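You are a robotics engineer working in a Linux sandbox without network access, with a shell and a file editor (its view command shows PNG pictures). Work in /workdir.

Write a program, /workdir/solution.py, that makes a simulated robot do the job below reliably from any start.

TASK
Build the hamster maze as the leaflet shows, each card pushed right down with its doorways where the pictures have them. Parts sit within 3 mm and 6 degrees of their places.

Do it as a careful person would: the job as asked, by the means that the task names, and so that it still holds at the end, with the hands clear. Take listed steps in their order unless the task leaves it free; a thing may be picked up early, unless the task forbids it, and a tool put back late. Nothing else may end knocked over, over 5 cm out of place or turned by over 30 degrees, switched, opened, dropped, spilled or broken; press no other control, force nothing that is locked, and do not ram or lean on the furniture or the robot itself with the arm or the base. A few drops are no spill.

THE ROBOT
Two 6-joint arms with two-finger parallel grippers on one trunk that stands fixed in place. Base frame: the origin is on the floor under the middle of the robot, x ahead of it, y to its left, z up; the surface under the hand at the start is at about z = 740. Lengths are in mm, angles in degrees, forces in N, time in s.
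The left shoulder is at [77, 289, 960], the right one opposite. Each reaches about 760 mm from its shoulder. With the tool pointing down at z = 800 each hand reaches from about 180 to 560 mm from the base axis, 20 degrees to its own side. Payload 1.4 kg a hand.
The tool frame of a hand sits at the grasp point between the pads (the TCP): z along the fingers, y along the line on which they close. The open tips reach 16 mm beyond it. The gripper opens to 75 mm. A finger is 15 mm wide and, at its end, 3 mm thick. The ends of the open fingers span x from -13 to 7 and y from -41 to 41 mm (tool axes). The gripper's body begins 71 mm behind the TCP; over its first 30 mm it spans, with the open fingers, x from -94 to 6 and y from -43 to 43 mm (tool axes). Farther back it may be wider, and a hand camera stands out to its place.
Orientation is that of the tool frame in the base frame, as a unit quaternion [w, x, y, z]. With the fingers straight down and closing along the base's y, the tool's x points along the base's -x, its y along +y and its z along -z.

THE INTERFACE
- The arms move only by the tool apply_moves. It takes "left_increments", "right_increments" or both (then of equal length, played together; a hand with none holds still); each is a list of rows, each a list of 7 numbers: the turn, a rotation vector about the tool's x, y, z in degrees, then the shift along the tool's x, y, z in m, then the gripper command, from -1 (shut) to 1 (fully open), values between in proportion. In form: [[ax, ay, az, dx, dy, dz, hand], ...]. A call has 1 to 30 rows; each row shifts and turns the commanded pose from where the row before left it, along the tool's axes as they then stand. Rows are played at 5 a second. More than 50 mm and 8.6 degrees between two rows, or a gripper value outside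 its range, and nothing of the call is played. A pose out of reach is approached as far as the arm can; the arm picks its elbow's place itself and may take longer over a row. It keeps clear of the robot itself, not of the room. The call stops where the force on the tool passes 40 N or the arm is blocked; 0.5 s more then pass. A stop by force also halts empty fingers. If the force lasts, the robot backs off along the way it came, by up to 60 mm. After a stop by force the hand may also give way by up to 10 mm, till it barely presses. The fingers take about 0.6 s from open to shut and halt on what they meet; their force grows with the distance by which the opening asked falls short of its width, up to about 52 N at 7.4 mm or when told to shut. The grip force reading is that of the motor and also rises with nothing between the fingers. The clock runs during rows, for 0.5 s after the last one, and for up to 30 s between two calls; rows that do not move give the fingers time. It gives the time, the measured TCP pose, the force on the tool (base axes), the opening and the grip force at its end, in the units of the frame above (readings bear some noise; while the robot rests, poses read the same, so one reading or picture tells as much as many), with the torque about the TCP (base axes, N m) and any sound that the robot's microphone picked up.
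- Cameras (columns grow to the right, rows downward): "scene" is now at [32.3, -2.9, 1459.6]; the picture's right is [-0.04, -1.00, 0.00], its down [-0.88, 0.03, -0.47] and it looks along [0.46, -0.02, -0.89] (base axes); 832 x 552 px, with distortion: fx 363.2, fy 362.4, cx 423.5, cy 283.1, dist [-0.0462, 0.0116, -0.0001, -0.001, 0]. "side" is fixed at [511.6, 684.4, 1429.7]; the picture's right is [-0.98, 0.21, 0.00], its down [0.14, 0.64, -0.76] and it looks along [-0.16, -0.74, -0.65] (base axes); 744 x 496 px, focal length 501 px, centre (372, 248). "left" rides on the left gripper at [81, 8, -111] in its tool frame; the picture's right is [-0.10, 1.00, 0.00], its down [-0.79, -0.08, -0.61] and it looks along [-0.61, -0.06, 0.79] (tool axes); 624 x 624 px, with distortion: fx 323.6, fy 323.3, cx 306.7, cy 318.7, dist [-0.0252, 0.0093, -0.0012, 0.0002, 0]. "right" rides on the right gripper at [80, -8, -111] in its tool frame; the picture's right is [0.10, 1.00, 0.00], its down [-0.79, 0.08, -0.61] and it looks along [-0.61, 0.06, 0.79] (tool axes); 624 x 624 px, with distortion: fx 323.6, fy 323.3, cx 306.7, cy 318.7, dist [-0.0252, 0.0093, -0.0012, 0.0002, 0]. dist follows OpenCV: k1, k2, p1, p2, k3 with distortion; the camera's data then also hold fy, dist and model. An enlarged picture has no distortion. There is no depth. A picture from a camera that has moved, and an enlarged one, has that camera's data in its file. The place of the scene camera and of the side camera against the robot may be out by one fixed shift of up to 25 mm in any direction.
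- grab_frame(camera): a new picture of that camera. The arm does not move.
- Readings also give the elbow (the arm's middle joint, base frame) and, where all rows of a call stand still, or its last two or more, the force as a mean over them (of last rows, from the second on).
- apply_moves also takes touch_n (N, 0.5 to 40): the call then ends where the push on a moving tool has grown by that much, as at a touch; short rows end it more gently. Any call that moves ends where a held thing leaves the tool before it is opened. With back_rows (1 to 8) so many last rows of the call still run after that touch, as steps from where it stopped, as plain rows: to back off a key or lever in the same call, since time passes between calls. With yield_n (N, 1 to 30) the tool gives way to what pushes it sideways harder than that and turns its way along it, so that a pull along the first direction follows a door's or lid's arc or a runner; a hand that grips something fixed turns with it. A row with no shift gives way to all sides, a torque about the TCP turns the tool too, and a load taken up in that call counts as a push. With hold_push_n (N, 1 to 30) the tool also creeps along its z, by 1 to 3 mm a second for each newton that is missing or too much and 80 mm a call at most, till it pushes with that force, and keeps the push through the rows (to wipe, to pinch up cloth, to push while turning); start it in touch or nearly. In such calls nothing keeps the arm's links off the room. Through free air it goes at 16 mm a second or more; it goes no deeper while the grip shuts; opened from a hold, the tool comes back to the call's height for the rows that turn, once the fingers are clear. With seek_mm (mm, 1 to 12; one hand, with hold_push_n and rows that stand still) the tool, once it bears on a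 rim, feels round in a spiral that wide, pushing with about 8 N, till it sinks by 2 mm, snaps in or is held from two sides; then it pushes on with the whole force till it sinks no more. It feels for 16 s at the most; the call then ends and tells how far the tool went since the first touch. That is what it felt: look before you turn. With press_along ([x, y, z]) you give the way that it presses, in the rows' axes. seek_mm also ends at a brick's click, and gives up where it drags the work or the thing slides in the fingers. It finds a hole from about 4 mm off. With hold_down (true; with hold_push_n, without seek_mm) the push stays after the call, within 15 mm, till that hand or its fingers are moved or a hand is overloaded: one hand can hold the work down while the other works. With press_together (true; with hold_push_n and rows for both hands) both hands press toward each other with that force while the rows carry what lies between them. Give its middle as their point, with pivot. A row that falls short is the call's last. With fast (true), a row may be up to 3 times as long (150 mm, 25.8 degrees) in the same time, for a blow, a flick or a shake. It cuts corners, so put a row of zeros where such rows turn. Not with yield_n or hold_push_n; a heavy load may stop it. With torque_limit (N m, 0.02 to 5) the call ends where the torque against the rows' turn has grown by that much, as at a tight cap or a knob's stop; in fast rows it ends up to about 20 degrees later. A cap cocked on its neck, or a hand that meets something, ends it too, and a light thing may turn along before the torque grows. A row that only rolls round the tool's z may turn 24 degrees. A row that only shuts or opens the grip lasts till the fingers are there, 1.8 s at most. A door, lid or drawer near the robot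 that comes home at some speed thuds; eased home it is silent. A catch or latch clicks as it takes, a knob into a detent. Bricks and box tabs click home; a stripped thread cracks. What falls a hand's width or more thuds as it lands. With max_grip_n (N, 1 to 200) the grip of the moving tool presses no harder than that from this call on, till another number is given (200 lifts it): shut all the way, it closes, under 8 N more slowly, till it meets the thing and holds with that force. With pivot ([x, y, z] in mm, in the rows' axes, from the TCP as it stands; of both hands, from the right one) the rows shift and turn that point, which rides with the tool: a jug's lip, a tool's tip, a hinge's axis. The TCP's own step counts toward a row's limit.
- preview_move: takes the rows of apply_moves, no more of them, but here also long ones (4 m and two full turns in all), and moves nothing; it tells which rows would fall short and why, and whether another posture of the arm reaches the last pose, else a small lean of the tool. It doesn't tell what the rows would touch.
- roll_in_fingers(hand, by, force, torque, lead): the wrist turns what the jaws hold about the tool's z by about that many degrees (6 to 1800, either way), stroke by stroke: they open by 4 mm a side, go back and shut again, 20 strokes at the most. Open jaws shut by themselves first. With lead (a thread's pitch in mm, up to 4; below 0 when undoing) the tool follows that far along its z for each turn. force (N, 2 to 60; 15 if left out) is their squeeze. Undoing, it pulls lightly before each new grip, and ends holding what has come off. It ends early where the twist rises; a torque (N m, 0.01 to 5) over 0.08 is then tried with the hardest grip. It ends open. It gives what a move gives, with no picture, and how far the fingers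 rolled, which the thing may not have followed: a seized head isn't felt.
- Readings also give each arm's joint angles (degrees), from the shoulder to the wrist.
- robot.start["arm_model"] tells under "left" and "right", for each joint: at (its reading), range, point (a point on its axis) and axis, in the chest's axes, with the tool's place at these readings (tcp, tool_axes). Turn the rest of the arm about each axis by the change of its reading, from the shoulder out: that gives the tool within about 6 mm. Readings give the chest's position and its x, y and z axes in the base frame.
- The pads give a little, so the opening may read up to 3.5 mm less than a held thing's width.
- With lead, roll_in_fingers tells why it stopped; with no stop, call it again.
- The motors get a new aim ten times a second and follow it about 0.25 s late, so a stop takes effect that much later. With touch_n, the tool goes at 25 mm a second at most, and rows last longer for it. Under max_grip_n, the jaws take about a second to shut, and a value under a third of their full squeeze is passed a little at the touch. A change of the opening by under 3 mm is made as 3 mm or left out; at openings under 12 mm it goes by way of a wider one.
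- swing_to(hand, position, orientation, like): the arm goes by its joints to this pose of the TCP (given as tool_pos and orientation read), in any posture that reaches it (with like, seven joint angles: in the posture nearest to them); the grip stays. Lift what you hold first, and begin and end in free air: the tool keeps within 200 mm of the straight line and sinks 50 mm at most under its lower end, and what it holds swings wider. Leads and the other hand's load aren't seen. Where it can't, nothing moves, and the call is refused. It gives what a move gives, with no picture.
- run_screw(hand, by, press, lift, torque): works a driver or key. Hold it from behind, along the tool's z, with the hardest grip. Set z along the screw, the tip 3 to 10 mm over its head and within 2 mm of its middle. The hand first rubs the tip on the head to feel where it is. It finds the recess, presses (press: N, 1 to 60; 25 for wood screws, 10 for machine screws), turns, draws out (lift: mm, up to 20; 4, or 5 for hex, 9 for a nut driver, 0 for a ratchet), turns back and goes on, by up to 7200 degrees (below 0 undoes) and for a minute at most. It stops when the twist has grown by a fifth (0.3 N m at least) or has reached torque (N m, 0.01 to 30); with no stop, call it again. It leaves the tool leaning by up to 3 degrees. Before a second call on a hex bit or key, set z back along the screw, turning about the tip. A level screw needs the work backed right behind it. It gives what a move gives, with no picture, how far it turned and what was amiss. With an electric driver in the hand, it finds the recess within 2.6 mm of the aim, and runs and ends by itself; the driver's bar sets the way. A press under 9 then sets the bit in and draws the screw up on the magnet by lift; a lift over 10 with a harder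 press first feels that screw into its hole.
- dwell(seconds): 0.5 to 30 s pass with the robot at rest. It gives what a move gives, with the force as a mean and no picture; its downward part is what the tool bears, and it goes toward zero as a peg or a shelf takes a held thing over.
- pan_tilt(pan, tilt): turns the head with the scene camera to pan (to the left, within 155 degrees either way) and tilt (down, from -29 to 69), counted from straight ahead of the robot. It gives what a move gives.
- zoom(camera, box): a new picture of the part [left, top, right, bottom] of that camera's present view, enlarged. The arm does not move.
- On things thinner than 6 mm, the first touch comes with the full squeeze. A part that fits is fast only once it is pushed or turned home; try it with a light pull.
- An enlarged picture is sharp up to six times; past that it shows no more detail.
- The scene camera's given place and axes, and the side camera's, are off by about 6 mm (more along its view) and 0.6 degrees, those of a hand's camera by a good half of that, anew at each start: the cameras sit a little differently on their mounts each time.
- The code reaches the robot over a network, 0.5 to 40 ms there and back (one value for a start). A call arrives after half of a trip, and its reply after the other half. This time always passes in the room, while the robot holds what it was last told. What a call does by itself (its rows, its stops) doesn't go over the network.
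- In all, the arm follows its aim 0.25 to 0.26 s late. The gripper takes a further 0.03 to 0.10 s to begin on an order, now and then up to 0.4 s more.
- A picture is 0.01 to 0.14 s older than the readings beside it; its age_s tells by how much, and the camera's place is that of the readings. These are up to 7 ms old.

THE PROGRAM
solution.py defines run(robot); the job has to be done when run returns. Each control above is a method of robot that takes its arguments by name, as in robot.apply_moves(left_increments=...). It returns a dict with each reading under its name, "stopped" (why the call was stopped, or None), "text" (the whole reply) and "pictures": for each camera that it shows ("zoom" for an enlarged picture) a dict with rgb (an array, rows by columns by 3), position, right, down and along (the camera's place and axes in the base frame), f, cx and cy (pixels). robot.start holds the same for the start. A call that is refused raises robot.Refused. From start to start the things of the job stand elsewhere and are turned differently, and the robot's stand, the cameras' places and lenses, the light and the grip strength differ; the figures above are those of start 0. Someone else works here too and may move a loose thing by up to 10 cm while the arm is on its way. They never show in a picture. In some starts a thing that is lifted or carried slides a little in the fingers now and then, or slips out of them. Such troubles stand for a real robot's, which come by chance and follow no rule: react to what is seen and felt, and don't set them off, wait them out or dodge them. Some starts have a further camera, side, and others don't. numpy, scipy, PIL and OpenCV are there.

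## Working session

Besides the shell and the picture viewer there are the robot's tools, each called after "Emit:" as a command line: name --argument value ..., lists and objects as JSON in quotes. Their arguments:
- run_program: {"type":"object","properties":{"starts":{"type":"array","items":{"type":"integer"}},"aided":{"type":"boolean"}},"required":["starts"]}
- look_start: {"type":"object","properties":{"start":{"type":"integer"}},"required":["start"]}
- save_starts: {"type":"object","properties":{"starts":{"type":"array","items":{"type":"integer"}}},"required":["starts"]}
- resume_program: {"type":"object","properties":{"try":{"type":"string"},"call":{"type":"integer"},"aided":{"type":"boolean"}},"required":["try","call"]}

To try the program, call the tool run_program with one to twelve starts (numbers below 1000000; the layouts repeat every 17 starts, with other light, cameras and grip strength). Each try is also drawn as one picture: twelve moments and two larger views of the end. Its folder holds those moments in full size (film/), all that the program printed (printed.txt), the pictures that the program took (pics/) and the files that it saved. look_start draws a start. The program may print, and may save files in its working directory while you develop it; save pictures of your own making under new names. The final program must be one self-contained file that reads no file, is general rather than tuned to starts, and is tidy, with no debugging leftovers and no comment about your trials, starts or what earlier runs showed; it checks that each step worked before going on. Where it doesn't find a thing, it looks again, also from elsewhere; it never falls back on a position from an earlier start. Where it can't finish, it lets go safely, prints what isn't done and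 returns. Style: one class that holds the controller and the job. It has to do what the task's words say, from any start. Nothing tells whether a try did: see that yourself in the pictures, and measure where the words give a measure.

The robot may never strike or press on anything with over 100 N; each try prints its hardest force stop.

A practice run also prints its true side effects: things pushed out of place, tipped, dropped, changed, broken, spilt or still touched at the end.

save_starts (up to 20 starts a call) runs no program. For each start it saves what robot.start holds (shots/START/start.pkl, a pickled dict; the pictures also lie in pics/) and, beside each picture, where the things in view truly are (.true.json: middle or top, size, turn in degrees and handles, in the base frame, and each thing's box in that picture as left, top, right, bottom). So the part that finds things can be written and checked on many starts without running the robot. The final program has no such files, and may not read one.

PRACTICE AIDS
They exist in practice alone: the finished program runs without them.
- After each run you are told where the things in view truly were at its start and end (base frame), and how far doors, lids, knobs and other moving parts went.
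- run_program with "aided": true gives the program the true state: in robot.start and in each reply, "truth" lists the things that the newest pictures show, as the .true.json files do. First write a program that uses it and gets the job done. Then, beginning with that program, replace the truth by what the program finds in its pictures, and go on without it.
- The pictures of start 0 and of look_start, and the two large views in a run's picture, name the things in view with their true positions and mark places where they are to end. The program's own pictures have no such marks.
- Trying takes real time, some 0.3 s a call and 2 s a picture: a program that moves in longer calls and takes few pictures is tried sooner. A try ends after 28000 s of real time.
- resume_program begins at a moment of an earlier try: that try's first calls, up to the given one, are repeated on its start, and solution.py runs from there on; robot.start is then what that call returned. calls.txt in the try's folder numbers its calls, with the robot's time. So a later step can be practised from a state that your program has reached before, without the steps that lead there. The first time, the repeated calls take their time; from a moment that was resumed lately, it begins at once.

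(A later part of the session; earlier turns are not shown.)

```bash
cd /workdir; cat src/g_see.py
```

```text
    # ------------------------------------------------------------ seeing

    def picture(self, camera, box=None):
        if box is None:
            return make_view(self.robot.grab_frame(camera=camera)["pictures"][camera])
        return make_view(self.robot.zoom(camera=camera, box=[int(edge) for edge in box])["pictures"]["zoom"])

    def enlarged(self, camera, view, point, span):
        """An enlarged picture of so many mm of a view round a point."""
        whole = np.array(view.rgb.shape[1::-1])
        half = whole / 2 * np.clip(span * scale_at(view, point) / whole[1], 1 / 6, 1)
        centre = np.clip(project(view, point), half, whole - half)
        closer = self.picture(camera, np.round([*centre - half, *centre + half]))
        closer.camera, closer.screen = view.camera @ inv(view.given) @ closer.camera, view.screen
        return closer

    def robot_shape(self):
        """The arms, hands and platform in the kit's frame."""
        bodies = [moved(self.arms[0].base, shape([PLATFORM]))]
        for arm in self.arms:
            true = arm.joints + joint_errors(arm, arm.joints, arm.errors)
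            bodies += [moved(arm_mount(arm, arm.errors), arm_shape(arm.hand, true)), moved(tool_at(arm), hand_shape(arm.width))]
        return joined(bodies)

    def find_mount(self, arm):
        """Where the hand's camera sits, from the outline of the open fingers in its pictures."""
        self.set_grip(arm, 75)
        start = self.robot.start
        given = inv(reading_pose(start, arm.hand)) @ make_view(start["pictures"][arm.hand]).camera
        views = [self.picture(arm.hand), make_view(start["pictures"][arm.hand])]
        for view in views:
            view.camera = np.eye(4)
        outline = moved(inv(given), finger_outline(arm.width))
        fit = max((fit_edges(views, outline, shift(z=depth), [2, 2, 5, 0.3, 0.3, 0.3], [14, 10, 7, 5, 3, 2, 2])
                   for depth in (0, -6, 6)), key=lambda fit: fit.share)
        self.log("mount", arm.hand, fit.share, fit.step)  #D
        arm.mount = given @ inv(fit.pose)

    def find_kit(self):
        """Find the board and the leaflet with the head's camera."""
        for arm in self.arms:
            arm.base = np.eye(4)
        kit = joined([self.maze, self.board] + [moved(part.pose, part.shape) for part in self.parts if not part.loose])
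        for pan, tilt in ((3, 58), (20, 52), (-15, 52), (3, 68), (45, 50), (-45, 50)):
            self.robot.pan_tilt(pan=pan, tilt=tilt)
            self.robot.dwell(seconds=0.5)
            view = self.picture("scene")
            view.screen = self.robot_shape()
            fit = max((fit_edges([view], kit, shift(z=z) @ start, [20, 20, 15, 1, 1, 2], [12, 8, 6, 4, 3, 2, 2])
                       for z in (0, 15) for start in board_poses(view, 757)), key=lambda fit: fit.share)
            self.log("kit", fit.share, fit.pose[:3, 3], turn_vector(fit.pose))  #D
            if fit.share > 0.6 and fit.count > 300:
                break
        else:
            raise self.Setback("the kit is not to be seen")
        level = pose(fit.pose[:3, 3]) @ spin(2, heading(fit.pose))
        for arm in self.arms:
            arm.base = inv(level)
        self.head_error = level @ inv(fit.pose)
        view.camera, view.screen = inv(fit.pose) @ view.camera, joined([self.robot_shape(), kit])
        trials = [shift(x, y, TABLE) @ spin(2, angle)
                  for x in range(150, 300, 8) for y in range(-200, 201, 8) for angle in range(-18, 19, 3)]
        leaflet = search(view, leaflet_shape(), shift(200, 0, TABLE), trials, np.array([8, 8, 0.3, 0.1, 0.1, 2]), 4, enough=0.85)
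        self.log("leaflet", leaflet.share, leaflet.pose[:3, 3], heading(leaflet.pose))  #D
        stands = [leaflet.pose] if leaflet.share > 0.55 else [shift(165, y, TABLE) for y in (-200, 200)]
        self.room = solid(joined([moved(frame, leaflet_shape()) for frame in stands] + [moved(inv(level), shape([PLATFORM]))]))

    def overview(self, pan, tilt):
        """A picture from the head, with the camera's place corrected by the kit's edges."""
        self.robot.pan_tilt(pan=pan, tilt=tilt)
        self.robot.dwell(seconds=0.5)
        view = self.picture("scene")
        view.camera, view.screen = self.arms[0].base @ self.head_error @ view.given, self.robot_shape()
        fit = fit_edges([view], self.landmarks(), np.eye(4), [6, 6, 6, 0.7, 0.7, 0.7], [6, 4, 3, 2, 2])
        self.log("overview", fit.share, fit.step)  #D
        if fit.share > 0.6:
            view.camera = inv(fit.pose) @ view.camera
        return view

    def look(self, arm):
        """A picture from a hand, with the camera's place corrected by the kit's edges; the arm's model learns from it."""
        doubt = np.sqrt(np.diag(foresee(arm)))
        tool, view = tool_at(arm), self.picture(arm.hand)
        view.camera = tool @ arm.mount
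        view.screen = moved(tool, joined([hand_shape(arm.width)] + ([moved(arm.hold, arm.held.shape)] if arm.held else [])))
        fit = fit_kit(view, self.landmarks(arm.held), tool[:3, 3], doubt)
        found = inv(fit.pose) @ tool
        self.log("look", arm.hand, round(fit.share, 2), int(fit.count), gap(tool, found), fit.doubt[[0, 1, 2, 5]])  #D
        if fit.share > 0.5 and fit.count > 80:
            learn(arm, found, np.repeat([0.1 + 2 * fit.doubt[:3].max(), 0.03 + 2 * fit.doubt[3:].max()], 3))
            view.camera = found @ arm.mount
        view.tool = view.camera @ inv(arm.mount)
        self.keep(arm, view)  #D
        return view

    def look_at(self, arm, part):
        """A hand's picture of a part, with all else as its screen."""
        view = self.look(arm)
        view.screen = joined([moved(view.tool, hand_shape(arm.width)), self.scenery(part)])
        return view

    def landmarks(self, held=None):
        """What a camera steers by: all that stands still, with the edges of what stands exactly."""
        return joined([self.maze, self.board, self.room] + [
            moved(part.pose, solid(part.shape) if part.loose or part.done else part.shape)
            for part in self.parts if part.pose is not None and part is not held])

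    def survey(self):
        """Give a first pose to the loose parts that have none, from enlarged pictures of the head."""
        missing = [part for part in self.parts if part.loose and part.pose is None]
        scores = {part.name: 0.5 for part in missing}
        for arm in self.arms:
            self.park(arm)
        for pan, tilt in ((3, 58), (35, 55), (-30, 55)):
            view = self.overview(pan, tilt)
            for y, x in itertools.product((260, -260), (-110, 130)):
                if min(scores.values()) > 0.8:
                    return
                tile = self.enlarged("scene", view, (x, y, 0), 370)
                for part in missing:
                    scenery = self.scenery(part)
                    tile.screen = joined([self.robot_shape(), scenery])
                    for point in sightings(tile, part, self.things(part), (-260, -520), (270, 520), 5):
                        if scores[part.name] < 0.8 and all(size((point - other)[:2]) > 20 for other in self.ruled_out):
                            for fit in locate(tile, part, point, relief_of(scenery))[:1]:
                                self.log("sighting", part.name, point, fit.score, apply(fit.pose, part.middle))  #D
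                                if fit.score > scores[part.name]:
                                    part.pose, scores[part.name] = fit.pose, fit.score

    def viewpoint(self, part, avoid):
        """The arm and the tool pose that show a loose part best, from another side than the poses to avoid."""
        point, scenery = apply(part.pose, part.middle), self.scenery(part)
        tools = np.array([pose(point) @ spin(2, yaw) @ spin(1, lean) @ DOWN @ shift(z=-far)
                          for yaw in range(0, 360, 20) for lean in (-45, -30, -15, 0, 15) for far in (80, 120)])
        tools = tools[headroom(relief_of(scenery), carried(tools, hand_points(75)), 15).min(1) > 15]
        options = [(np.inf, None, None)]
        for arm in self.arms:
            for tool, joints, leeway in zip(tools, *joints_for(arm, tools)):
                if leeway > 10:
                    camera = tool @ arm.mount
                    cost = 12 * hidden(camera[:3, 3], apply(part.pose, part.core), scenery).mean() + size(camera[:3, 3] - point) / 40
                    cost += 4 * unit(camera[:3, 3]) @ camera[:3, 2] + 40 / leeway + abs(joints[5]) / 60 + 3 * tool[2, 2]
                    options.append((cost + sum(6 * max(0, tool[:3, 0] @ other[:3, 0]) for other in avoid), arm, tool))
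        return min(options, key=lambda option: option[0])[1:]

    def examine(self, arm, part):
        """An enlarged picture of a loose part at or near its last place, and the poses that it may have there."""
        view, point = self.look_at(arm, part), apply(part.pose, part.middle)
        spots = sightings(view, part, self.things(part), np.round(point[:2] - 120), np.round(point[:2] + 120), 3)
        for spot in [point] + sorted((spot for spot in spots if size(spot - point) > 12), key=lambda spot: size(spot - point)):
            closer = self.enlarged(arm.hand, view, spot, part.span)
            fits = locate(closer, part, spot, relief_of(self.scenery(part)))
            self.log("examine", part.name, spot, *[x for fit in fits[:1] for x in (fit.share, int(fit.count), fit.cover, apply(fit.pose, part.middle), fit.pose[:3, 2])], [(round(float(f.score), 2), round(float(np.degrees(np.arccos(f.pose[2, 2].clip(-1, 1)))))) for f in fits])  #D
            if fits and fits[0].score > 0.6 and fits[0].cover > 0.2:
                return closer, fits
        return view, []

    def study(self, part):
        """Look at a loose part from side after side, until one pose fits clearly best; tells whether it is there."""
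        tried, views = [], []
        for attempt in range(3):
            arm, tool = self.viewpoint(part, tried)
            if not arm or attempt == 2 and not views:
                break
            tried.append(tool)
            self.approach(arm, tool, 0)
            self.set_grip(arm, 75)
            view, fits = self.examine(arm, part)
            if fits:
                scores = np.array([fit.score + sum(refine(other, part, fit.pose, 1.5).score for other in views) for fit in fits])
                views.append(view)
                part.pose = fits[scores.argmax()].pose
                self.log("study", scores)  #D
                if (scores > scores.max() - 0.12).sum() == 1:
                    break
        return bool(views)

    def find(self, part):
        """Make sure of where a loose part lies and how."""
        for _ in range(4):
            if part.pose is None:
                self.survey()
            if part.pose is None:
                break
            if self.study(part):
                part.known, self.ruled_out = True, []
                return
            self.ruled_out.append(apply(part.pose, part.middle))
            part.pose = None
        raise self.Setback("the " + part.name + " is not to be found")

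    def follow(self, arm, part):
        """Look again at a part that is about to be taken, and correct its pose."""
        view = self.look_at(arm, part)
        if part.loose:
            closer = self.enlarged(arm.hand, view, apply(part.pose, part.middle), part.span)
            fit = polish(closer, part, refine(closer, part, part.pose, 2))
            part.known = fit.share > 0.55 or fit.share > 0.35 and fit.cover > 0.3
            self.log("follow", round(fit.share, 2), int(fit.count), round(fit.cover, 2), gap(part.pose, fit.pose)[[0, 1, 5]])  #D
            if not part.known:
                raise self.Setback("the " + part.name + " is not where it was")
            part.pose = wary(closer, part.pose, fit.pose, part.middle)
        else:
            fit = fit_edges([view], part.shape, part.pose, [1, 0.5, 0.2, 2, 0.1, 0.2], (6, 4, 3, 2, 2), part.middle)
            self.log("standing", round(fit.share, 2), int(fit.count), fit.step, fit.doubt)  #D

    def find_hold(self, arm, part, grasp):
        """The pose in the tool's frame of a part that has just been gripped and still stands."""
        view = self.look_at(arm, part)
        if not part.loose:
            fit = fit_edges([view], part.shape, part.pose, [1, 0.5, 0.2, 2, 0.1, 0.5], (6, 4, 3, 2, 2), part.middle)
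            self.log("gripped", round(fit.share, 2), int(fit.count), fit.step, gap(grasp, inv(fit.pose) @ view.tool))  #D
            return inv(grasp @ nudge(gap(grasp, inv(fit.pose) @ view.tool) * [1, 0, 1, 0, 1, 0]))
        before = inv(view.tool) @ part.pose
        squared = inv(grasp @ nudge(gap(grasp, inv(before)) * [1, 0, 1, 0, 1, 0]))
        middle = apply(squared, part.middle)
        centred = pose(middle - apply(before, part.middle)) @ before
        closer, fits = self.enlarged(arm.hand, view, apply(view.tool, middle), part.span * 0.9), []
        for hold in (squared, blend(squared, centred, 0.5), centred):
            start = pose(apply(view.tool, middle))
            body = moved(inv(start) @ view.tool @ hold, part.shape)
            fits.append(fit_edges([closer], body, start, [1.5, 1.5, 0.4, 3, 3, 4], reaches_at(scale_at(closer, start[:3, 3]), 2.5)))
            fits[-1].hold = inv(view.tool) @ wary(closer, start, fits[-1].pose, np.zeros(3)) @ inv(start) @ view.tool @ hold
            self.log("gripped", round(fits[-1].share, 2), int(fits[-1].count), fits[-1].step, fits[-1].doubt, gap(inv(squared), inv(fits[-1].hold)))  #D
        return max(fits, key=lambda fit: fit.share).hold

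    def watch(self, arm):
        """Look at the kit and at the part in the hand, which may have slid down or turned; gives the part's pose."""
        part = arm.held
        view = self.look_at(arm, part)
        hanging = view.tool @ spin(1, np.degrees(np.arctan2(-view.tool[2, 0], -view.tool[2, 2])))
        body = moved(inv(hanging) @ view.tool @ arm.hold, part.shape)
        still = fit_edges([view], body, hanging, [0.05, 0.3, 0.05, 0.4, 0.05, 0.4], (4, 3, 2, 2))
        slid = fit_edges([view], body, hanging, [0.3 if part.loose else 3, 0.3, 4, 0.4, 6, 0.4], (14, 10, 6, 4, 3, 2, 2))
        apart = np.abs(project(view, apply(slid.pose, body.points)) - project(view, apply(still.pose, body.points))).max()
        self.log("held", round(still.share, 2), int(still.count), still.step[[1, 3, 5]], "slid", round(slid.share, 2), int(slid.count), slid.step[[0, 2, 4]], apart, "SLID" if slid.share > still.share + 0.15 and apart > 2.5 else "")  #D
        if slid.share > still.share + 0.15 and apart > 2.5 and slid.count > 25:
            arm.hold = inv(view.tool) @ slid.pose @ inv(hanging) @ view.tool @ arm.hold
        elif still.share > 0.5 and not part.loose:
            arm.hold = inv(view.tool) @ still.pose @ inv(hanging) @ view.tool @ arm.hold
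        return view.tool @ arm.hold
```

```bash
cd /workdir; cat src/h_job.py src/y_run.py dev/hook.py dev/mk.py dev/full.py dev/lim3.py dev/ed.py dev/lib.py dev/v.py; cat L S
```

```text
    # ------------------------------------------------------------ handling

    def pick(self, part):
        """Take a part up; gives the arm that holds it."""
        if not part.known:
            self.find(part)
        relief = relief_of(self.scenery(part))
        move = best_pick(self.arms, part, relief)
        if move.cost == np.inf:
            raise self.Setback("no hand can bring the " + part.name + " to its place")
        arm, grasp, width = move.arm, move.grasp.tool @ skewed(move.skew), move.grasp.width
        part.pose = part.pose @ move.twin
        gape = widest_gape(relief, part.pose @ grasp, width, least_gape(move.skew))
        self.log("PICK", part.name, arm.hand, round(move.cost, 1), "width", width, "gape", gape, move.skew, (part.pose @ grasp)[:3, 2], (part.pose @ grasp)[:3, 3])  #D
        self.set_grip(arm, width + gape)
        self.approach(arm, part.pose @ grasp, 45)
        self.follow(arm, part)
        self.descend(arm, shift(z=24) @ part.pose @ grasp, ROUGHLY)
        self.follow(arm, part)
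        self.descend(arm, part.pose @ grasp, np.array([2, 0.4 + gape / 20, 4, 1.5, 2, 1.5]), 4)
        self.follow(arm, part)
        self.settle(arm, part.pose @ grasp, pose(FINGERTIP), np.array([1.2, 1.5 if part.loose else 0.7, 1, 1.2, 2, 1]))
        self.log("at grasp", gap(part.pose @ grasp @ pose(FINGERTIP), tool_at(arm) @ pose(FINGERTIP)))  #D
        self.set_grip(arm, 0, max_grip_n=part.squeeze)
        self.log("width", arm.width)  #D
        if not max(1.5, width - 4.5) < arm.width < width + gape - 1.5:
            part.known = not part.loose
            self.set_grip(arm, width + gape)
            raise self.Setback("the fingers have missed the " + part.name)
        arm.hold = self.find_hold(arm, part, move.grasp.tool @ shift(move.skew[2]))
        arm.held, arm.held_width = part, arm.width
        self.rise(arm, 35)
        self.watch(arm)
        return arm

    def rise(self, arm, height):
        self.stroke(arm, shift(z=height) @ tool_at(arm), free=False)

    def release(self, arm, rest):
        """Let go of the part in a hand, which then has the given pose, and draw the hand up."""
        part, arm.held = arm.held, None
        self.play(arm, [arm.joints], free=False)
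        gape = widest_gape(relief_of(self.scenery(part)), tool_at(arm), arm.width, max(5, 12.5 - arm.width))
        self.set_grip(arm, arm.width + gape)
        part.pose = rest
        self.rise(arm, 45)

    def set_down(self, arm, place):
        """Put a loose part down on its way."""
        part = arm.held
        self.approach(arm, place.pose @ inv(arm.hold), 45)
        self.watch(arm)
        self.descend(arm, shift(z=12) @ place.pose @ inv(arm.hold), ROUGHLY)
        self.watch(arm)
        for depth in (2, 5, 8):
            self.stroke(arm, shift(z=-depth) @ place.pose @ inv(arm.hold), 3, free=False)
            self.log("set down", gap(place.pose, tool_at(arm) @ arm.hold), (tool_at(arm) @ arm.hold)[2, 3] - place.pose[2, 3])  #D
            if (tool_at(arm) @ arm.hold)[2, 3] < place.pose[2, 3] + 1:
                break
        self.release(arm, place.rest)
        part.known = False

    def misses(self, part, frame, goal):
        """How far each foot is from its goal, in the goal's axes."""
        return apply(inv(goal) @ frame, part.feet) - part.feet

    def line_up(self, arm, goal, height):
        """Bring the part in a hand to a height over a pose, as exactly as its seat demands."""
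        part = arm.held
        allowed = np.array([*part.slack * 0.45, 3, 1, 0.7, np.degrees(0.45 * part.slack[1] / max(20, part.feet[:, 0].max()))])
        self.descend(arm, shift(z=height + 3) @ goal @ inv(arm.hold), ROUGHLY, 3)
        for _ in range(3):
            miss = self.misses(part, self.watch(arm), goal)
            self.log("hover", miss[[0, 3]].ravel())  #D
            if (np.abs(miss[:, :2]) < 0.7 * part.slack).all():
                break
            self.settle(arm, shift(z=height) @ goal @ inv(arm.hold), arm.hold, allowed)

    def lower(self, arm, goal, rim):
        """Lower the part in a hand into its seat, sliding it toward the seat where it catches; tells whether it is down."""
        part = arm.held

        def at(height, aside=(0, 0, 0)):
            return joints_for(arm, pose(aside) @ shift(z=height) @ goal @ inv(arm.hold))[0]

        def entry(height):
            return part.entry * np.interp(height - rim, [-25, -9, -3], [0, -1.5, 1])

        height = (tool_at(arm) @ arm.hold)[2, 3] - goal[2, 3]
        for _ in range(4):
            while True:
                wanted = max(min(height, rim) - 12, -6)
                self.play(arm, [at(z, entry(z)) for z in np.linspace(height, wanted, int((height - wanted) / 3) + 2)[1:]], free=False)
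                miss = self.misses(part, tool_at(arm) @ arm.hold, goal)
                self.log("down", round(wanted, 1), miss[[0, 3]].ravel())  #D
                height = miss[:, 2].mean()
                if height > wanted + 5 or height < 1:
                    break
            miss = self.misses(part, self.watch(arm), goal)
            self.log("stuck?", miss[[0, 3]].ravel())  #D
            height = miss[:, 2].mean()
            if height < 1.2 and miss[:, 2].max() < 1.7:
                return True
            way = np.r_[unit(miss[:, :2].mean(0) / part.slack**2), 0]
            path = [at(height, goal[:3, :3] @ way * far) for far in np.linspace(miss.mean(0) @ way, -2.5, 5)]
            self.play(arm, path, free=False, lead=at(height - 5) - at(height))
            self.log("slide", way, self.misses(part, tool_at(arm) @ arm.hold, goal)[[0, 3]].ravel())  #D
            height = self.misses(part, tool_at(arm) @ arm.hold, goal)[:, 2].mean()
        return False

    def insert(self, arm, goal, rim):
        """Put the part in a hand into a seat and let go of it; tells whether it went down."""
        part = arm.held
        self.approach(arm, goal @ inv(arm.hold), max(45, rim + 20))
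        self.watch(arm)
        for attempt in range(3):
            self.line_up(arm, pose(part.entry) @ goal, rim + 5)
            if self.lower(arm, goal, rim):
                self.log("ATTEMPTS", part.name, attempt + 1)  #D
                self.release(arm, goal)
                return True
            self.stroke(arm, shift(z=rim + 14) @ goal @ inv(arm.hold), 4, free=False)
        return False

    def put_back(self, arm):
        """Free a hand of a part that will not go in, to take it anew."""
        part = arm.held
        if part.loose:
            self.set_down(arm, best_place(self.arms, arm, relief_of(self.scenery(part)), False))
        elif not self.insert(arm, part.home, RACK_TOP):
            raise self.Setback("the " + part.name + " will not go back into its rack")

    def check(self, arm, part):
        """Look at a part that has been let go in its seat."""
        if part.loose:
            part.known = False
            self.find(part)
            miss = min(np.abs(self.misses(part, part.pose @ twin, part.goal)).max() for twin in part.twins)
            part.done = miss < 2.8 and part.pose[2, 2] > 0.995
            self.log("placed", part.done, miss)  #D
        else:
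            part.done = True
            view = self.look_at(arm, part)
            fit = fit_edges([view], part.shape, part.goal, [1, 1, 2, 2, 1, 1], (6, 4, 3, 2, 2), part.middle)
            self.log("placed", round(fit.share, 2), int(fit.count), fit.step, fit.doubt)  #D

    def advance(self, part):
        """Bring a part to its goal, or a move nearer to it."""
        arm = next((arm for arm in self.arms if arm.held is part), None) or self.pick(part)
        place = best_place(self.arms, arm, relief_of(self.scenery(part)), True)
        self.log("PLACE", round(place.cost, 1), place.pose[:3, 3], place.pose[:3, 2], place.rest is None)  #D
        if place.rest is not None:
            self.set_down(arm, place)
        elif self.insert(arm, place.pose, part.rim):
            self.check(arm, part)
        else:
            self.put_back(arm)
            raise self.Setback("the " + part.name + " has not gone into its seat")

    def recover(self):
        for arm in self.arms:
            if arm.held and arm.width < arm.held_width - 2:
                arm.held.pose, arm.held.known, arm.held = tool_at(arm) @ arm.hold, False, None
            if tool_at(arm)[2, 3] < 100:
                self.rise(arm, 45)

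    def do_step(self, parts):
        """Work on the parts of one of the leaflet's steps, each in turn, until all are in place."""
        while not all(part.done for part in parts):
            waiting = [arm.held for arm in self.arms if arm.held] or [part for part in parts if not part.done]
            part = max(waiting, key=lambda part: min(part.patience, PATIENCE - 5))
            if part.patience <= 0:
                raise self.Setback("the " + part.name + " will not go to its place")
            part.patience -= 1
            try:
                self.advance(part)
            except self.Setback as setback:
                self.log("SETBACK", setback)  #D
                self.setback()  #D
                part.patience -= 1
                self.recover()

    def build(self):
        for arm in self.arms:
            self.play(arm, list(np.linspace(arm.joints, POISED, 14)[1:]))
            self.find_mount(arm)
        self.find_kit()
        for arm in self.arms:
            self.look(arm)
        self.survey()
        for parts in ([self.parts[:3]] + [[part] for part in self.parts[3:]])[:self.LIMIT]:
            self.do_step(parts)
        for arm in self.arms:
            self.park(arm)


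def run(robot):
    MazeBuilder(robot).build()

import pickle,time,traceback,os
np.set_printoptions(precision=2,suppress=True,linewidth=220)
_TC={};MazeBuilder.LIMIT=11;_F=open('log.txt','w');_K=[];_T=[];_t0=time.time()
def _log(self,*a): print('%4d'%getattr(self,'_n',0),*[round(float(x),2) if isinstance(x,(float,np.floating)) else x for x in a],flush=True,file=_F)
def _keep(self,arm,view):
    _K.append(dict(n=self._n,pic=self._p,hand=arm.hand,camera=view.camera,tool=view.tool,width=arm.width,held=arm.held and self.parts.index(arm.held) if False else next((i for i,p in enumerate(self.parts) if p is arm.held),None),hold=arm.hold,poses=[p.pose for p in self.parts],joints=arm.joints,errors=arm.errors,mount=arm.mount))
def _trace(self,arm,path,start,free,reply):
    _T.append(dict(n=self._n,hand=arm.hand,start=start,goal=path[-1],steps=len(path),end=arm.joints,aim=arm.aim,free=free,friction=arm.friction.copy(),F=reply[arm.hand+'_force']))
MazeBuilder.MAXSET=3;MazeBuilder.MAXT=1500;_S=[]
def _setback(self):
    _S.append(1)
    if len(_S)>=self.MAXSET: raise RuntimeError('too many setbacks')
MazeBuilder.setback=_setback;MazeBuilder.log=_log;MazeBuilder.keep=_keep;MazeBuilder.trace=_trace
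class _Spy:
    def __init__(s,robot): s.r=robot;s.start=robot.start;s.Refused=robot.Refused;MazeBuilder._n=0;MazeBuilder._p=0
    def __getattr__(s,name):
        def call(**kw):
            if time.time()-_t0>MazeBuilder.MAXT: raise RuntimeError('too long')
            t=time.time();r=getattr(s.r,name)(**kw);_TC[name]=_TC.get(name,0)+time.time()-t;MazeBuilder._n+=1
            if r['pictures']: MazeBuilder._p+=1
            snd=[l for l in r['text'].split('\n') if 'sound' in l or 'microphone' in l or 'left the' in l]
            if r.get('stopped'): print('STOPPED',MazeBuilder._n,r['stopped'],file=_F)
            if snd: print('SOUND',MazeBuilder._n,snd,file=_F)
            return r
        return call
_run=run
def run(robot):
    try: _run(_Spy(robot))
    except (RuntimeError,MazeBuilder.Setback) as e: print('ABORT',e)
    except Exception: print(traceback.format_exc()[-700:])
    finally: pickle.dump((_K,_T),open('log.pkl','wb'));print('real',round(time.time()-_t0),'cpu',round(time.process_time()),{k:round(v) for k,v in _TC.items()});print('\n'*0)
import sys,subprocess
subprocess.run(['python3','/workdir/build.py'])
s=open('/workdir/solution.py').read()+''.join(open(f).read() for f in sys.argv[1:])
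open('/workdir/solution.py','w').write(s);compile(s,'s','exec')
MazeBuilder.MAXT=2400
MazeBuilder.LIMIT=1
def sub(f,*pairs):
    s=open('/workdir/src/'+f).read()
    for a,b in zip(pairs[::2],pairs[1::2]):
        assert s.count(a)==1,(f,a,s.count(a))
        s=s.replace(a,b)
    open('/workdir/src/'+f,'w').write(s)
def cut(f,a,b,new):
    s=open('/workdir/src/'+f).read();i=s.index(a);j=s.index(b,i) if b else len(s);open('/workdir/src/'+f,'w').write(s[:i]+new+s[j:])
import glob,pickle,json,time,sys
_s=''.join(open(_f).read() for _f in sorted(glob.glob('/workdir/src/[a-y]*_*.py')));open('/tmp/all.py','w').write(_s);exec(compile(_s,'/tmp/all.py','exec'))
np.set_printoptions(precision=2,suppress=True,linewidth=190)
def loadpic(path):
    path=path.replace('.png','').replace('.json','')
    d=json.load(open(path+'.json'));d['rgb']=cv2.imread(path+'.png')[:,:,::-1].copy()
    return d
LAY=[(373,-40),(373,60),(473,10),(423,10),(373,-40),(473,60),(473,110),(423,10),(373,60),(523,-40),(373,110),(473,-40),(373,160),(423,60),(423,110),(423,160),(423,160)]
def overlay(view,body,frame,im=None,col=(255,0,255),k=1):
    if im is None: im=cv2.resize(view.rgb[:,:,::-1].astype(np.uint8),None,fx=k,fy=k,interpolation=cv2.INTER_CUBIC)
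    P,T=in_sight(view,body,frame,9999)
    if len(P):
      for a,b in zip(project(view,apply(frame,P-T*.7)),project(view,apply(frame,P+T*.7))): cv2.line(im,tuple((((a+.5)*k-.5)*16).astype(int)),tuple((((b+.5)*k-.5)*16).astype(int)),col,1,16,4)
    return im
def sheet(ims,n,path='/tmp/a.png',w=None):
    if w: ims=[cv2.resize(i,(w,round(w*ims[0].shape[0]/ims[0].shape[1])),interpolation=cv2.INTER_AREA) for i in ims]
    ims=list(ims)+[np.zeros_like(ims[0])]*(-len(ims)%n)
    cv2.imwrite(path,np.vstack([np.hstack(ims[i:i+n]) for i in range(0,len(ims),n)]))
def rpose(r,h):
    q=r[h+'_orientation'];return pose(r[h+'_tool_pos'],Rotation.from_quat([*q[1:],q[0]]).as_matrix())
def fullkit():
    L=[maze_shape(),board_shape()]
    for y,d in((190,(-93,31,93)),(252,(-93,-31,93))): L.append(moved(shift(15,y),card_shape(121,56,d,(-62,0,62))))
    for y,d in((-180,(-62,)),(-232,(-62,62)),(-284,(0,62))): L.append(moved(shift(35,y),card_shape(90,56,d,(),(-31,31))))
    for x in(0,75): L.append(moved(shift(x,-345)@spin(2,-90),card_shape(24,76)))
    L.append(moved(shift(100,345)@spin(2,-90),flag_shape()))
    return joined(L)
def coarse(v,K,F,pivot):
    eye=v.camera
    g=np.arange(-7.5,7.6,1.25)
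    tr=[eye@nudge(np.array([0,0,0,a,b,c]))@inv(eye)@F for a in g for b in g for c in np.arange(-6,6.1,2)]
    rk=rank_poses(v,K,F,tr,5);best=None;used=[]
    for T in rk:
        if any(np.abs(gap(T,U)[3:]).max()<1.5 for U in used): continue
        used.append(T)
        f=fit_edges([v],K,T,[15,15,15,3,3,3],[14,10,7,5,3,2,2],apply(inv(F),pivot),700)
        if best is None or f.share>best.share: best=f;best.n=len(used)
        if len(used)>=5 or best.share>.6: break
    return best
def load_data(run):
    D=pickle.load(open(run+'/data.pkl','rb'));fs=sorted(f for f in glob.glob(run+'/pics/*.png') if '/000_' not in f)
    n=int(run.split('start')[1]);cx,cy=LAY[n%17]
    for t in D['things']: t['p']=np.array(t['centre'])-[cx,cy,757]
    for v in D['views']:
        v['file']=fs[v['pic']-1]
    D['n']=n;D['room']=Bag(**D['room']);return D
def data_view(v):
    w=make_view(loadpic(v['file']));w.camera=v['camera'];w.screen=Bag(**v['screen']);return w
DATA=sorted(glob.glob('/workdir/runs/01[34]_start*'))
class Run:
    def __init__(s,name):
        s.dir=sorted(glob.glob('/workdir/runs/*_start'+name))[-1] if not name.startswith('runs') else '/workdir/'+name
        s.K,s.T=pickle.load(open(s.dir+'/log.pkl','rb'))[:2];fs=sorted(f for f in glob.glob(s.dir+'/pics/*.png') if '/000_' not in f)
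        s.files=dict(zip([int(l.split()[0]) for l in open(s.dir+'/calls.txt') if l.split()[-1] in('grab_frame','zoom')],fs))
    def view(s,n,without=None):
        """the picture of call n (look or hand zoom) with corrected camera; screen = hand + scenery"""
        n=min(s.files,key=lambda m:abs(m-n));k=[k for k in s.K if k['n']<=n][-1];base=make_view(loadpic(s.files[k['n']]));v=make_view(loadpic(s.files[n]))
        v.camera=k['camera']@inv(base.given)@v.given;v.k=k;parts=kit_parts();v.parts=parts;v.n=n
        v.scen=solid(joined([maze_shape(),board_shape()]+[moved(P,p.shape) for i,(p,P) in enumerate(zip(parts,k['poses'])) if P is not None and i!=without and i!=k['held']]))
        v.screen=joined([moved(k['tool'],hand_shape(k['width'])),v.scen]);return v
def crop(v,body,frame,mid,k=2,r=200,label=''):
    im=overlay(v,body,frame,k=k,col=(0,255,0));c=(project(v,apply(frame,mid))*k).astype(int);im=np.pad(im,((r,r),(r,r),(0,0)));im=im[c[1]:c[1]+2*r,c[0]:c[0]+2*r].copy();cv2.putText(im,label,(5,22),0,.6,(0,0,255),2);return im
# usage: v.py start n1 n2 ... : overlays of looks at those call numbers
import sys;A=sys.argv[1:]
exec(open('/workdir/dev/lib.py').read())
run=sorted(glob.glob('/workdir/runs/*_start'+A[0]))[-1] if not A[0].startswith('runs') else A[0]
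K,T=pickle.load(open(run+'/log.pkl','rb'));fs=sorted(f for f in glob.glob(run+'/pics/*.png') if '/000_' not in f);parts=kit_parts();ims=[]
for a in A[1:]:
    n,*z=a.split(':');k=min(K,key=lambda k:abs(k['n']-int(n)));v=make_view(loadpic(fs[k['pic']-1]));v.camera=k['camera'];zoom=float(z[0]) if z else 1
    if len(z)>1: im=cv2.resize(v.rgb[:,:,::-1].astype(np.uint8),None,fx=zoom,fy=zoom,interpolation=cv2.INTER_CUBIC)
    else:
      im=overlay(v,joined([maze_shape(),board_shape()]),np.eye(4),k=zoom,col=(255,255,0))
      for i,(p,P) in enumerate(zip(parts,k['poses'])):
        if i==k['held']: P=k['tool']@k['hold']
        if P is not None and (p.loose or i==k['held']): overlay(v,p.shape,P,im,(0,255,0),zoom)
    c=np.clip((project(v,apply(k['tool'],[0,0,12]))*zoom).astype(int),312,np.array(im.shape[1::-1])-312);im=im[c[1]-312:c[1]+312,c[0]-312:c[0]+312].copy()
    cv2.putText(im,str(k['n']),(5,25),0,.8,(0,0,255),2);ims.append(im)
sheet(ims,min(3,len(ims)),w=520 if len(ims)>2 else None)
#!/bin/bash
# usage: ./L start  -> log of the newest run of that start
d=$(ls -d /workdir/runs/*_start$1 | tail -1); sed 's/array//g; s/np.float64//g; s/  */ /g; s/\[ /[/g; s/ \]/]/g' $d/log.txt
#!/bin/bash
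# short log
./L $1 | grep -v "route\|look \|sighting\|mount\|overview\|leaflet\| kit \|gripped\|SHORT" | sed 's/the force on the tool passed its limit at//; s/(the readings are.*//' | cut -c1-${2:-170}
```

```bash
cd /workdir; ./L 1 | awk '/PICK blue/{f=1} f' | grep -v route | cut -c1-200 | head -90; ls runs/019_start1
```

```text
 177 PICK blue card left 1.4 width 4 gape 22 (0, 0, 0) [0.17 0. -0.98] [13.21 190. 49.93]
 180 look left 0.88 1298 [0.86 -0.43 -0.08 0.02 0.04 0.08] [0.1 0.05 0.08 0.02]
 180 standing 0.82 196 [-0.21 0.21 -0. 0.48 0. 0.02] [0.83 0.06 0.2 0.13 0.1 0.05]
 183 look left 0.87 1193 [0.03 -0.19 0.2 -0.01 -0.16 -0.05] [0.07 0.04 0.06 0.02]
 183 standing 0.79 184 [-0.1 0.11 -0. 0.28 -0. 0.] [0.79 0.06 0.2 0.12 0.1 0.04]
 187 look left 0.85 1068 [-0.01 -0.14 -0.17 -0.02 -0.1 0.] [0.06 0.03 0.05 0.01]
 187 standing 0.68 131 [-0.23 0.05 -0.01 0.24 0. -0.01] [0.66 0.09 0.2 0.21 0.1 0.05]
 188 at grasp [-0.18 -0.31 -0.57 0.18 -0.44 0.39]
 189 width 3.3
 190 look left 0.79 912 [-0.08 0.01 0.01 0.04 -0.02 -0.08] [0.06 0.04 0.05 0.02]
 190 gripped 0.88 58 [-0.26 -0.35 0.01 0.53 0. 0.04] [-0.51 0.05 0.01 0.78 -0.57 0.32]
 192 look left 0.88 1036 [0.63 -0.4 -0.07 0.07 -0.07 -0.05] [0.08 0.05 0.07 0.02]
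 192 held 0.92 87 [-0.03 -0.47 -0.4] slid 0.95 89 [0.96 -1.83 -0.2] 16.45 
 192 PLACE 0.9 [-31. 0. 6.] [0. 0. 1.] True
 194 look left 0.82 1067 [0.54 0.17 0.33 0.13 0.11 -0.13] [0.13 0.08 0.09 0.03]
 194 held 0.8 76 [0.11 0.39 0.3] slid 0.91 83 [0.27 2.07 -2.08] 13.96 
 196 look left 0.81 1030 [-0.12 -0.08 -0.05 0.26 0.08 0.06] [0.11 0.07 0.08 0.02]
 196 held 0.83 79 [0.03 0.05 -0.01] slid 0.92 82 [0.55 1.54 -1.61] 8.73 
 196 hover [1.83 1.81 63.1 1.85 -0.36 64.28]
 202 look left 0.82 1038 [-0.11 0.13 -0.32 0.11 0.03 -0.05] [0.11 0.07 0.08 0.02]
 202 held 0.82 77 [0.01 -0.01 0.] slid 0.92 82 [0.61 1.34 -1.69] 8.79 
 202 hover [-1. -1.22 62.84 -1.03 0.38 63.29]
 208 look left 0.81 1020 [-0.24 0.14 0.09 0.02 -0.01 0.03] [0.11 0.07 0.08 0.02]
 208 held 0.83 77 [-0.01 -0.01 -0.] slid 0.92 82 [0.68 1.34 -1.51] 7.53 
 208 hover [0.74 -0.23 60.01 0.74 -0.34 60.46]
 214 down 44 [-0.67 -0.33 43.82 -0.68 0.3 42.8]
 215 down 31.3 [-0.58 -0.55 32.57 -0.59 0.01 30.77]
 216 down 19.7 [0.14 0.36 19.77 0.16 -1.32 20.11]
 217 down 7.9 [0.28 -0.57 8.84 0.28 -0.85 9.78]
 218 down -2.7 [-0.87 -0.03 6.18 -0.88 0.92 5.87]
 219 look left 0.78 620 [0.19 0.03 -0.19 0.16 0.15 0.11] [0.07 0.05 0.06 0.03]
 219 held 0.8 75 [0.08 0.03 0.12] slid 0.86 77 [0. 0.33 -2.05] 14.26 
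 219 stuck? [-1.24 0.45 6.53 -1.24 0.36 5.76]
 220 slide [-1. 0.08 0.] [-0.8 0.14 6.19 -0.8 -0. 4.98]
 221 down -6 [-0.64 0.27 4.5 -0.64 0.2 3.97]
 222 look left 0.78 627 [0. 0.18 0.08 -0.06 0.13 0.01] [0.07 0.05 0.06 0.03]
 222 held 0.84 78 [-0.02 0.08 -0.01] slid 0.84 74 [0.09 0.54 -0.51] 3.42 
 222 stuck? [-0.71 0.38 4.64 -0.71 0.4 3.63]
 223 slide [-0.99 0.14 0.] [-0.04 0.21 4.16 -0.04 -0.1 3.36]
 224 down -6 [-0.11 0.24 2.61 -0.11 -0.02 2.42]
 225 look left 0.77 618 [-0. 0.37 0.01 0.03 0.02 -0.02] [0.06 0.05 0.06 0.03]
 225 held 0.84 78 [0. -0.02 -0.05] slid 0.82 77 [-0.1 0.03 -0.3] 2.77 
 225 stuck? [-0.09 0.42 2.59 -0.09 0.5 2.41]
 226 slide [-0.61 0.79 0.] [-0.32 0.06 2.09 -0.32 0.17 1.79]
 227 down -6 [-0.16 0.27 2.39 -0.16 0.57 2.23]
 228 look left 0.76 610 [-0.07 0.05 -0.04 0.03 0.01 0.07] [0.06 0.05 0.06 0.03]
 228 held 0.83 78 [0.02 -0.03 -0.02] slid 0.82 78 [0.14 0.17 0.12] 1.8 
 228 stuck? [-0.09 0.43 2.42 -0.09 0.52 2.29]
 229 slide [-0.59 0.81 0.] [-0.08 0.17 2.02 -0.08 -0.12 1.48]
 232 look left 0.81 1027 [0.39 0.69 -0.43 0.2 0.25 0.12] [0.11 0.08 0.09 0.03]
 232 held 0.9 85 [-0.12 -0.11 -0.14] slid 0.92 82 [0.79 0.57 0.17] 9.65 
 232 hover [-0.41 -0.58 63.58 -0.42 -0.07 63.89]
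 233 down 44 [-0.44 0.2 44.25 -0.44 0.01 43.26]
 234 down 31.8 [-0.67 0.09 31.21 -0.66 -0.08 31.06]
 235 down 19.1 [0.48 -0.07 19.06 0.48 -0.38 19.99]
 236 down 7.5 [0.51 -0.03 7.86 0.51 -0.35 8.91]
 237 down -3.6 [0.33 0.15 2.44 0.33 0.45 2.85]
 238 look left 0.76 608 [0.1 0.4 -0.03 0.21 0.13 0.13] [0.07 0.05 0.07 0.03]
 238 held 0.86 80 [0.04 -0.07 -0.04] slid 0.84 79 [-0.09 0.26 0.14] 1.27 
 238 stuck? [0.44 0.27 2.29 0.44 0.38 2.66]
 239 slide [0.98 0.18 0.] [-0.01 0.8 1.74 -0. 0.29 2.65]
 240 down -6 [-0.18 0.68 2.1 -0.18 0.13 2.56]
 241 look left 0.75 605 [-0.09 0.07 -0.24 0.07 -0.04 -0.04] [0.07 0.05 0.07 0.03]
 241 held 0.85 81 [0.01 -0. -0.06] slid 0.85 79 [0.92 0.21 -0.36] 10.23 
 241 stuck? [-0.06 0.43 2.23 -0.06 0.31 2.92]
 242 slide [-0.55 0.83 0.] [-0.34 -0.55 1.78 -0.34 -0.12 2.27]
 243 down -6 [-0.12 -0.28 1.95 -0.13 0.13 2.64]
 244 look left 0.75 599 [-0.04 0.51 -0.17 0.04 0.01 0.11] [0.07 0.05 0.07 0.03]
 244 held 0.83 79 [0.01 0.02 0.01] slid 0.83 76 [0.55 0.21 0.] 6.66 
 244 stuck? [-0.1 0.4 2.1 -0.1 0.35 2.79]
 245 slide [-0.74 0.67 0.] [0.19 -0.08 2.05 0.19 0.18 2.81]
 246 down -6 [0.22 -0.07 2.01 0.22 0.27 2.75]
 247 look left 0.75 597 [0.21 0.37 -0.14 0.04 0.03 0.07] [0.07 0.05 0.07 0.03]
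 247 held 0.85 81 [0.01 0. 0.02] slid 0.84 81 [0.05 -0.12 -0.3] 1.7 
 247 stuck? [-0.01 0.4 2.11 -0.02 0.38 2.78]
 248 slide [-0.15 0.99 0.] [0.35 0.41 1.55 0.35 -0.08 3.07]
 252 look left 0.81 1036 [0.18 0.35 0.25 0.1 0.09 0.07] [0.11 0.08 0.09 0.03]
 252 held 0.88 84 [-0.08 0.02 0.12] slid 0.9 82 [0.84 0.69 0.2] 10.08 
 252 hover [1.17 0.71 62.27 1.19 -1.38 63.7]
 255 look left 0.81 1034 [-0.21 0.14 0.03 0.04 0.04 0.01] [0.11 0.08 0.09 0.03]
 255 held 0.9 85 [-0.01 -0. -0.01] slid 0.89 84 [0.62 1.09 0.31] 6.62 
 255 hover [0.14 -0.31 62.05 0.11 0.9 63.56]
 256 down 44 [-0.01 -0.26 45.13 -0.01 0.01 45.53]
 257 down 33.3 [-0.56 0.29 35.43 -0.56 0.3 34.84]
 258 down 23.1 [-0.66 0.43 24.91 -0.66 0.14 23.51]
 259 down 12.2 [0.84 0.29 12.64 0.84 -0.23 13.22]
 260 down 0.9 [1.23 0.37 1.81 1.23 0.34 2.83]
 261 down -6 [0.9 0.51 1.65 0.9 0.61 2.38]
 262 look left 0.75 598 [-0.18 0.22 -0.36 0.21 0.01 0.16] [0.07 0.05 0.07 0.03]
 262 held 0.86 81 [0.08 -0.03 -0.08] slid 0.86 80 [0.33 0.39 0.2] 4.06 
calls.txt
film
film.png
log.pkl
log.txt
pics
printed.txt
solution.py
```

```bash
cd /workdir; ls shots/1 shots/1/pics; python3 -c "
import json,glob
f=glob.glob('shots/1/pics/*left*.true.json')[0]
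d=json.load(open(f));print(type(d));
for t in (d if isinstance(d,list) else d.get('things',d)): print(t)
" | cut -c1-330; cat runs/019_start1/printed.txt | tail -20 | cut -c1-300; cat dev/data1.py | head -60
```

```text
shots/1:
pics
start.pkl

shots/1/pics:
000_left.json
000_left.png
000_left.true.json
000_right.json
000_right.png
000_right.true.json
000_scene.json
000_scene.png
000_scene.true.json
000_side.json
000_side.png
000_side.true.json
<class 'dict'>
{'name': 'striped hurdle', 'centre': [361.0, 447.0, 766.0], 'size': [44.0, 12.0, 18.0], 'yaw': -127.0, 'tilt': 0, 'foot_top_z': [757.0, 775.0], 'box': [424, 172, 467, 210]}
{'name': 'striped hurdle', 'centre': [499.0, 442.0, 766.0], 'size': [44.0, 12.0, 18.0], 'yaw': 37.0, 'tilt': 0, 'foot_top_z': [757.0, 775.0], 'box': [407, 284, 434, 315]}
{'name': 'purple treat cup', 'centre': [424.0, 406.0, 768.0], 'size': [31.0, 31.0, 22.0], 'yaw': 125.0, 'tilt': 0, 'foot_top_z': [757.0, 779.0], 'box': [385, 235, 416, 268]}
{'name': 'blue maze card', 'centre': [388.0, 250.0, 785.0], 'size': [242.0, 4.0, 56.0], 'yaw': 0.0, 'tilt': 0, 'foot_top_z': [757.0, 813.0], 'box': [216, 100, 275, 343]}
{'name': 'yellow maze card', 'centre': [388.0, 312.0, 785.0], 'size': [242.0, 4.0, 56.0], 'yaw': 0.0, 'tilt': 0, 'foot_top_z': [757.0, 813.0], 'box': [301, 93, 324, 339]}
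{'name': 'pink maze card', 'centre': [408.0, -172.0, 785.0], 'size': [180.0, 4.0, 56.0], 'yaw': 0.0, 'tilt': 0, 'foot_top_z': [757.0, 813.0]}
{'name': 'white maze card', 'centre': [408.0, -224.0, 785.0], 'size': [180.0, 4.0, 56.0], 'yaw': 0.0, 'tilt': 0, 'foot_top_z': [757.0, 813.0]}
{'name': 'orange maze card', 'centre': [408.0, -120.0, 785.0], 'size': [180.0, 4.0, 56.0], 'yaw': 0.0, 'tilt': 0, 'foot_top_z': [757.0, 813.0], 'box': [-13, 329, 0, 350]}
{'name': 'green start gate', 'centre': [448.0, -285.0, 795.0], 'size': [48.0, 4.0, 76.0], 'yaw': -90.0, 'tilt': 0, 'foot_top_z': [757.0, 833.0]}
{'name': 'red goal gate', 'centre': [373.0, -285.0, 795.0], 'size': [48.0, 4.0, 76.0], 'yaw': -90.0, 'tilt': 0, 'foot_top_z': [757.0, 833.0]}
{'name': 'black maze flag', 'centre': [473.0, 386.0, 814.0], 'size': [44.0, 8.0, 115.0], 'yaw': -90.0, 'tilt': 1, 'foot_top_z': [757.0, 872.0], 'box': [373, 333, 392, 343]}
{'name': 'maze base', 'centre': [373.0, 60.0, 788.0], 'size': [254.0, 228.0, 62.0], 'yaw': -90.0, 'tilt': 0, 'foot_top_z': [757.0, 819.0], 'box': [-13, 96, 220, 342]}
{'name': 'hamster maze kit board', 'centre': [373.0, 60.0, 758.0], 'size': [780.0, 300.0, 37.0], 'yaw': -90.0, 'tilt': 0, 'foot_top_z': [740.0, 777.0], 'box': [-15, 2, 481, 342]}
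ABORT too many setbacks
real 1571 cpu 137 {'apply_moves': 1286, 'grab_frame': 122, 'pan_tilt': 1, 'dwell': 1, 'zoom': 20}


def _build(self):
    D=dict(views=[],things=[t for t in self.robot.start['truth'] if 'cup' in t['name'] or 'hurdle' in t['name']])
    def keep(kind,view,**k): D['views'].append(dict(kind=kind,pic=self._p,camera=view.camera,screen=vars(view.screen),**k))
    for arm in self.arms:
        self.play(arm, list(np.linspace(arm.joints, PARKED, 14)[1:]))
    arm=self.arms[0]
    self.find_mount(arm)
    self.find_kit()
    D['base']=arm.base;D['room']=vars(self.room)
    def head(box=None):
        v=self.picture('scene',box);v.camera=arm.base@self.head_error@v.camera;v.screen=self.robot_shape();return v
    whole=head();keep('whole',whole)
    for x in(-110,130):
        for y in(260,-260):
            c=project(whole,[x,y,0]);c=np.clip(c,[139,92],[832-139,552-92]);keep('tile',head([c[0]-138,c[1]-92,c[0]+139,c[1]+92]))
    for i,t in enumerate(D['things']):
        p=apply(arm.base,t['centre']);c=np.clip(project(whole,p),[70,46],[832-70,552-46]);keep('zoom',head([c[0]-69,c[1]-46,c[0]+70,c[1]+46]),thing=i)
    self.look(arm)
    for i,t in enumerate(D['things']):
        p=apply(arm.base,t['centre']);sh=apply(arm.base,[60,300,0]);az=np.degrees(np.arctan2(*(p-sh)[1::-1]))
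        best=None
        for roll in((-40,0,40)[i],0):
          for lean in (0,-15,-30,15):
            T=pose([p[0],p[1],125 if p[1]>300 and p[0]>30 else 90])@spin(2,az)@spin(1,lean)@spin(2,roll)@DOWN
            j,l=joints_for(arm,T)
            if l>8 and best is None and headroom(relief_of(self.scenery()),apply(T,np.vstack([finger_points(75),palm_points()])),12).min()>10: best=j
        if best is None: continue
        try: self.travel(arm,best)
        except self.Setback: continue
        v=self.look(arm);keep('hand',v,thing=i,sure=v.sure)
        c=np.clip(project(v,p),71,552);raw=self.picture('left',[*(c-70),*(c+70)])
        raw.camera=v.camera@inv(v.given)@raw.camera;keep('handzoom',raw,thing=i)
    pickle.dump(D,open('data.pkl','wb'))
MazeBuilder.build=_build
```

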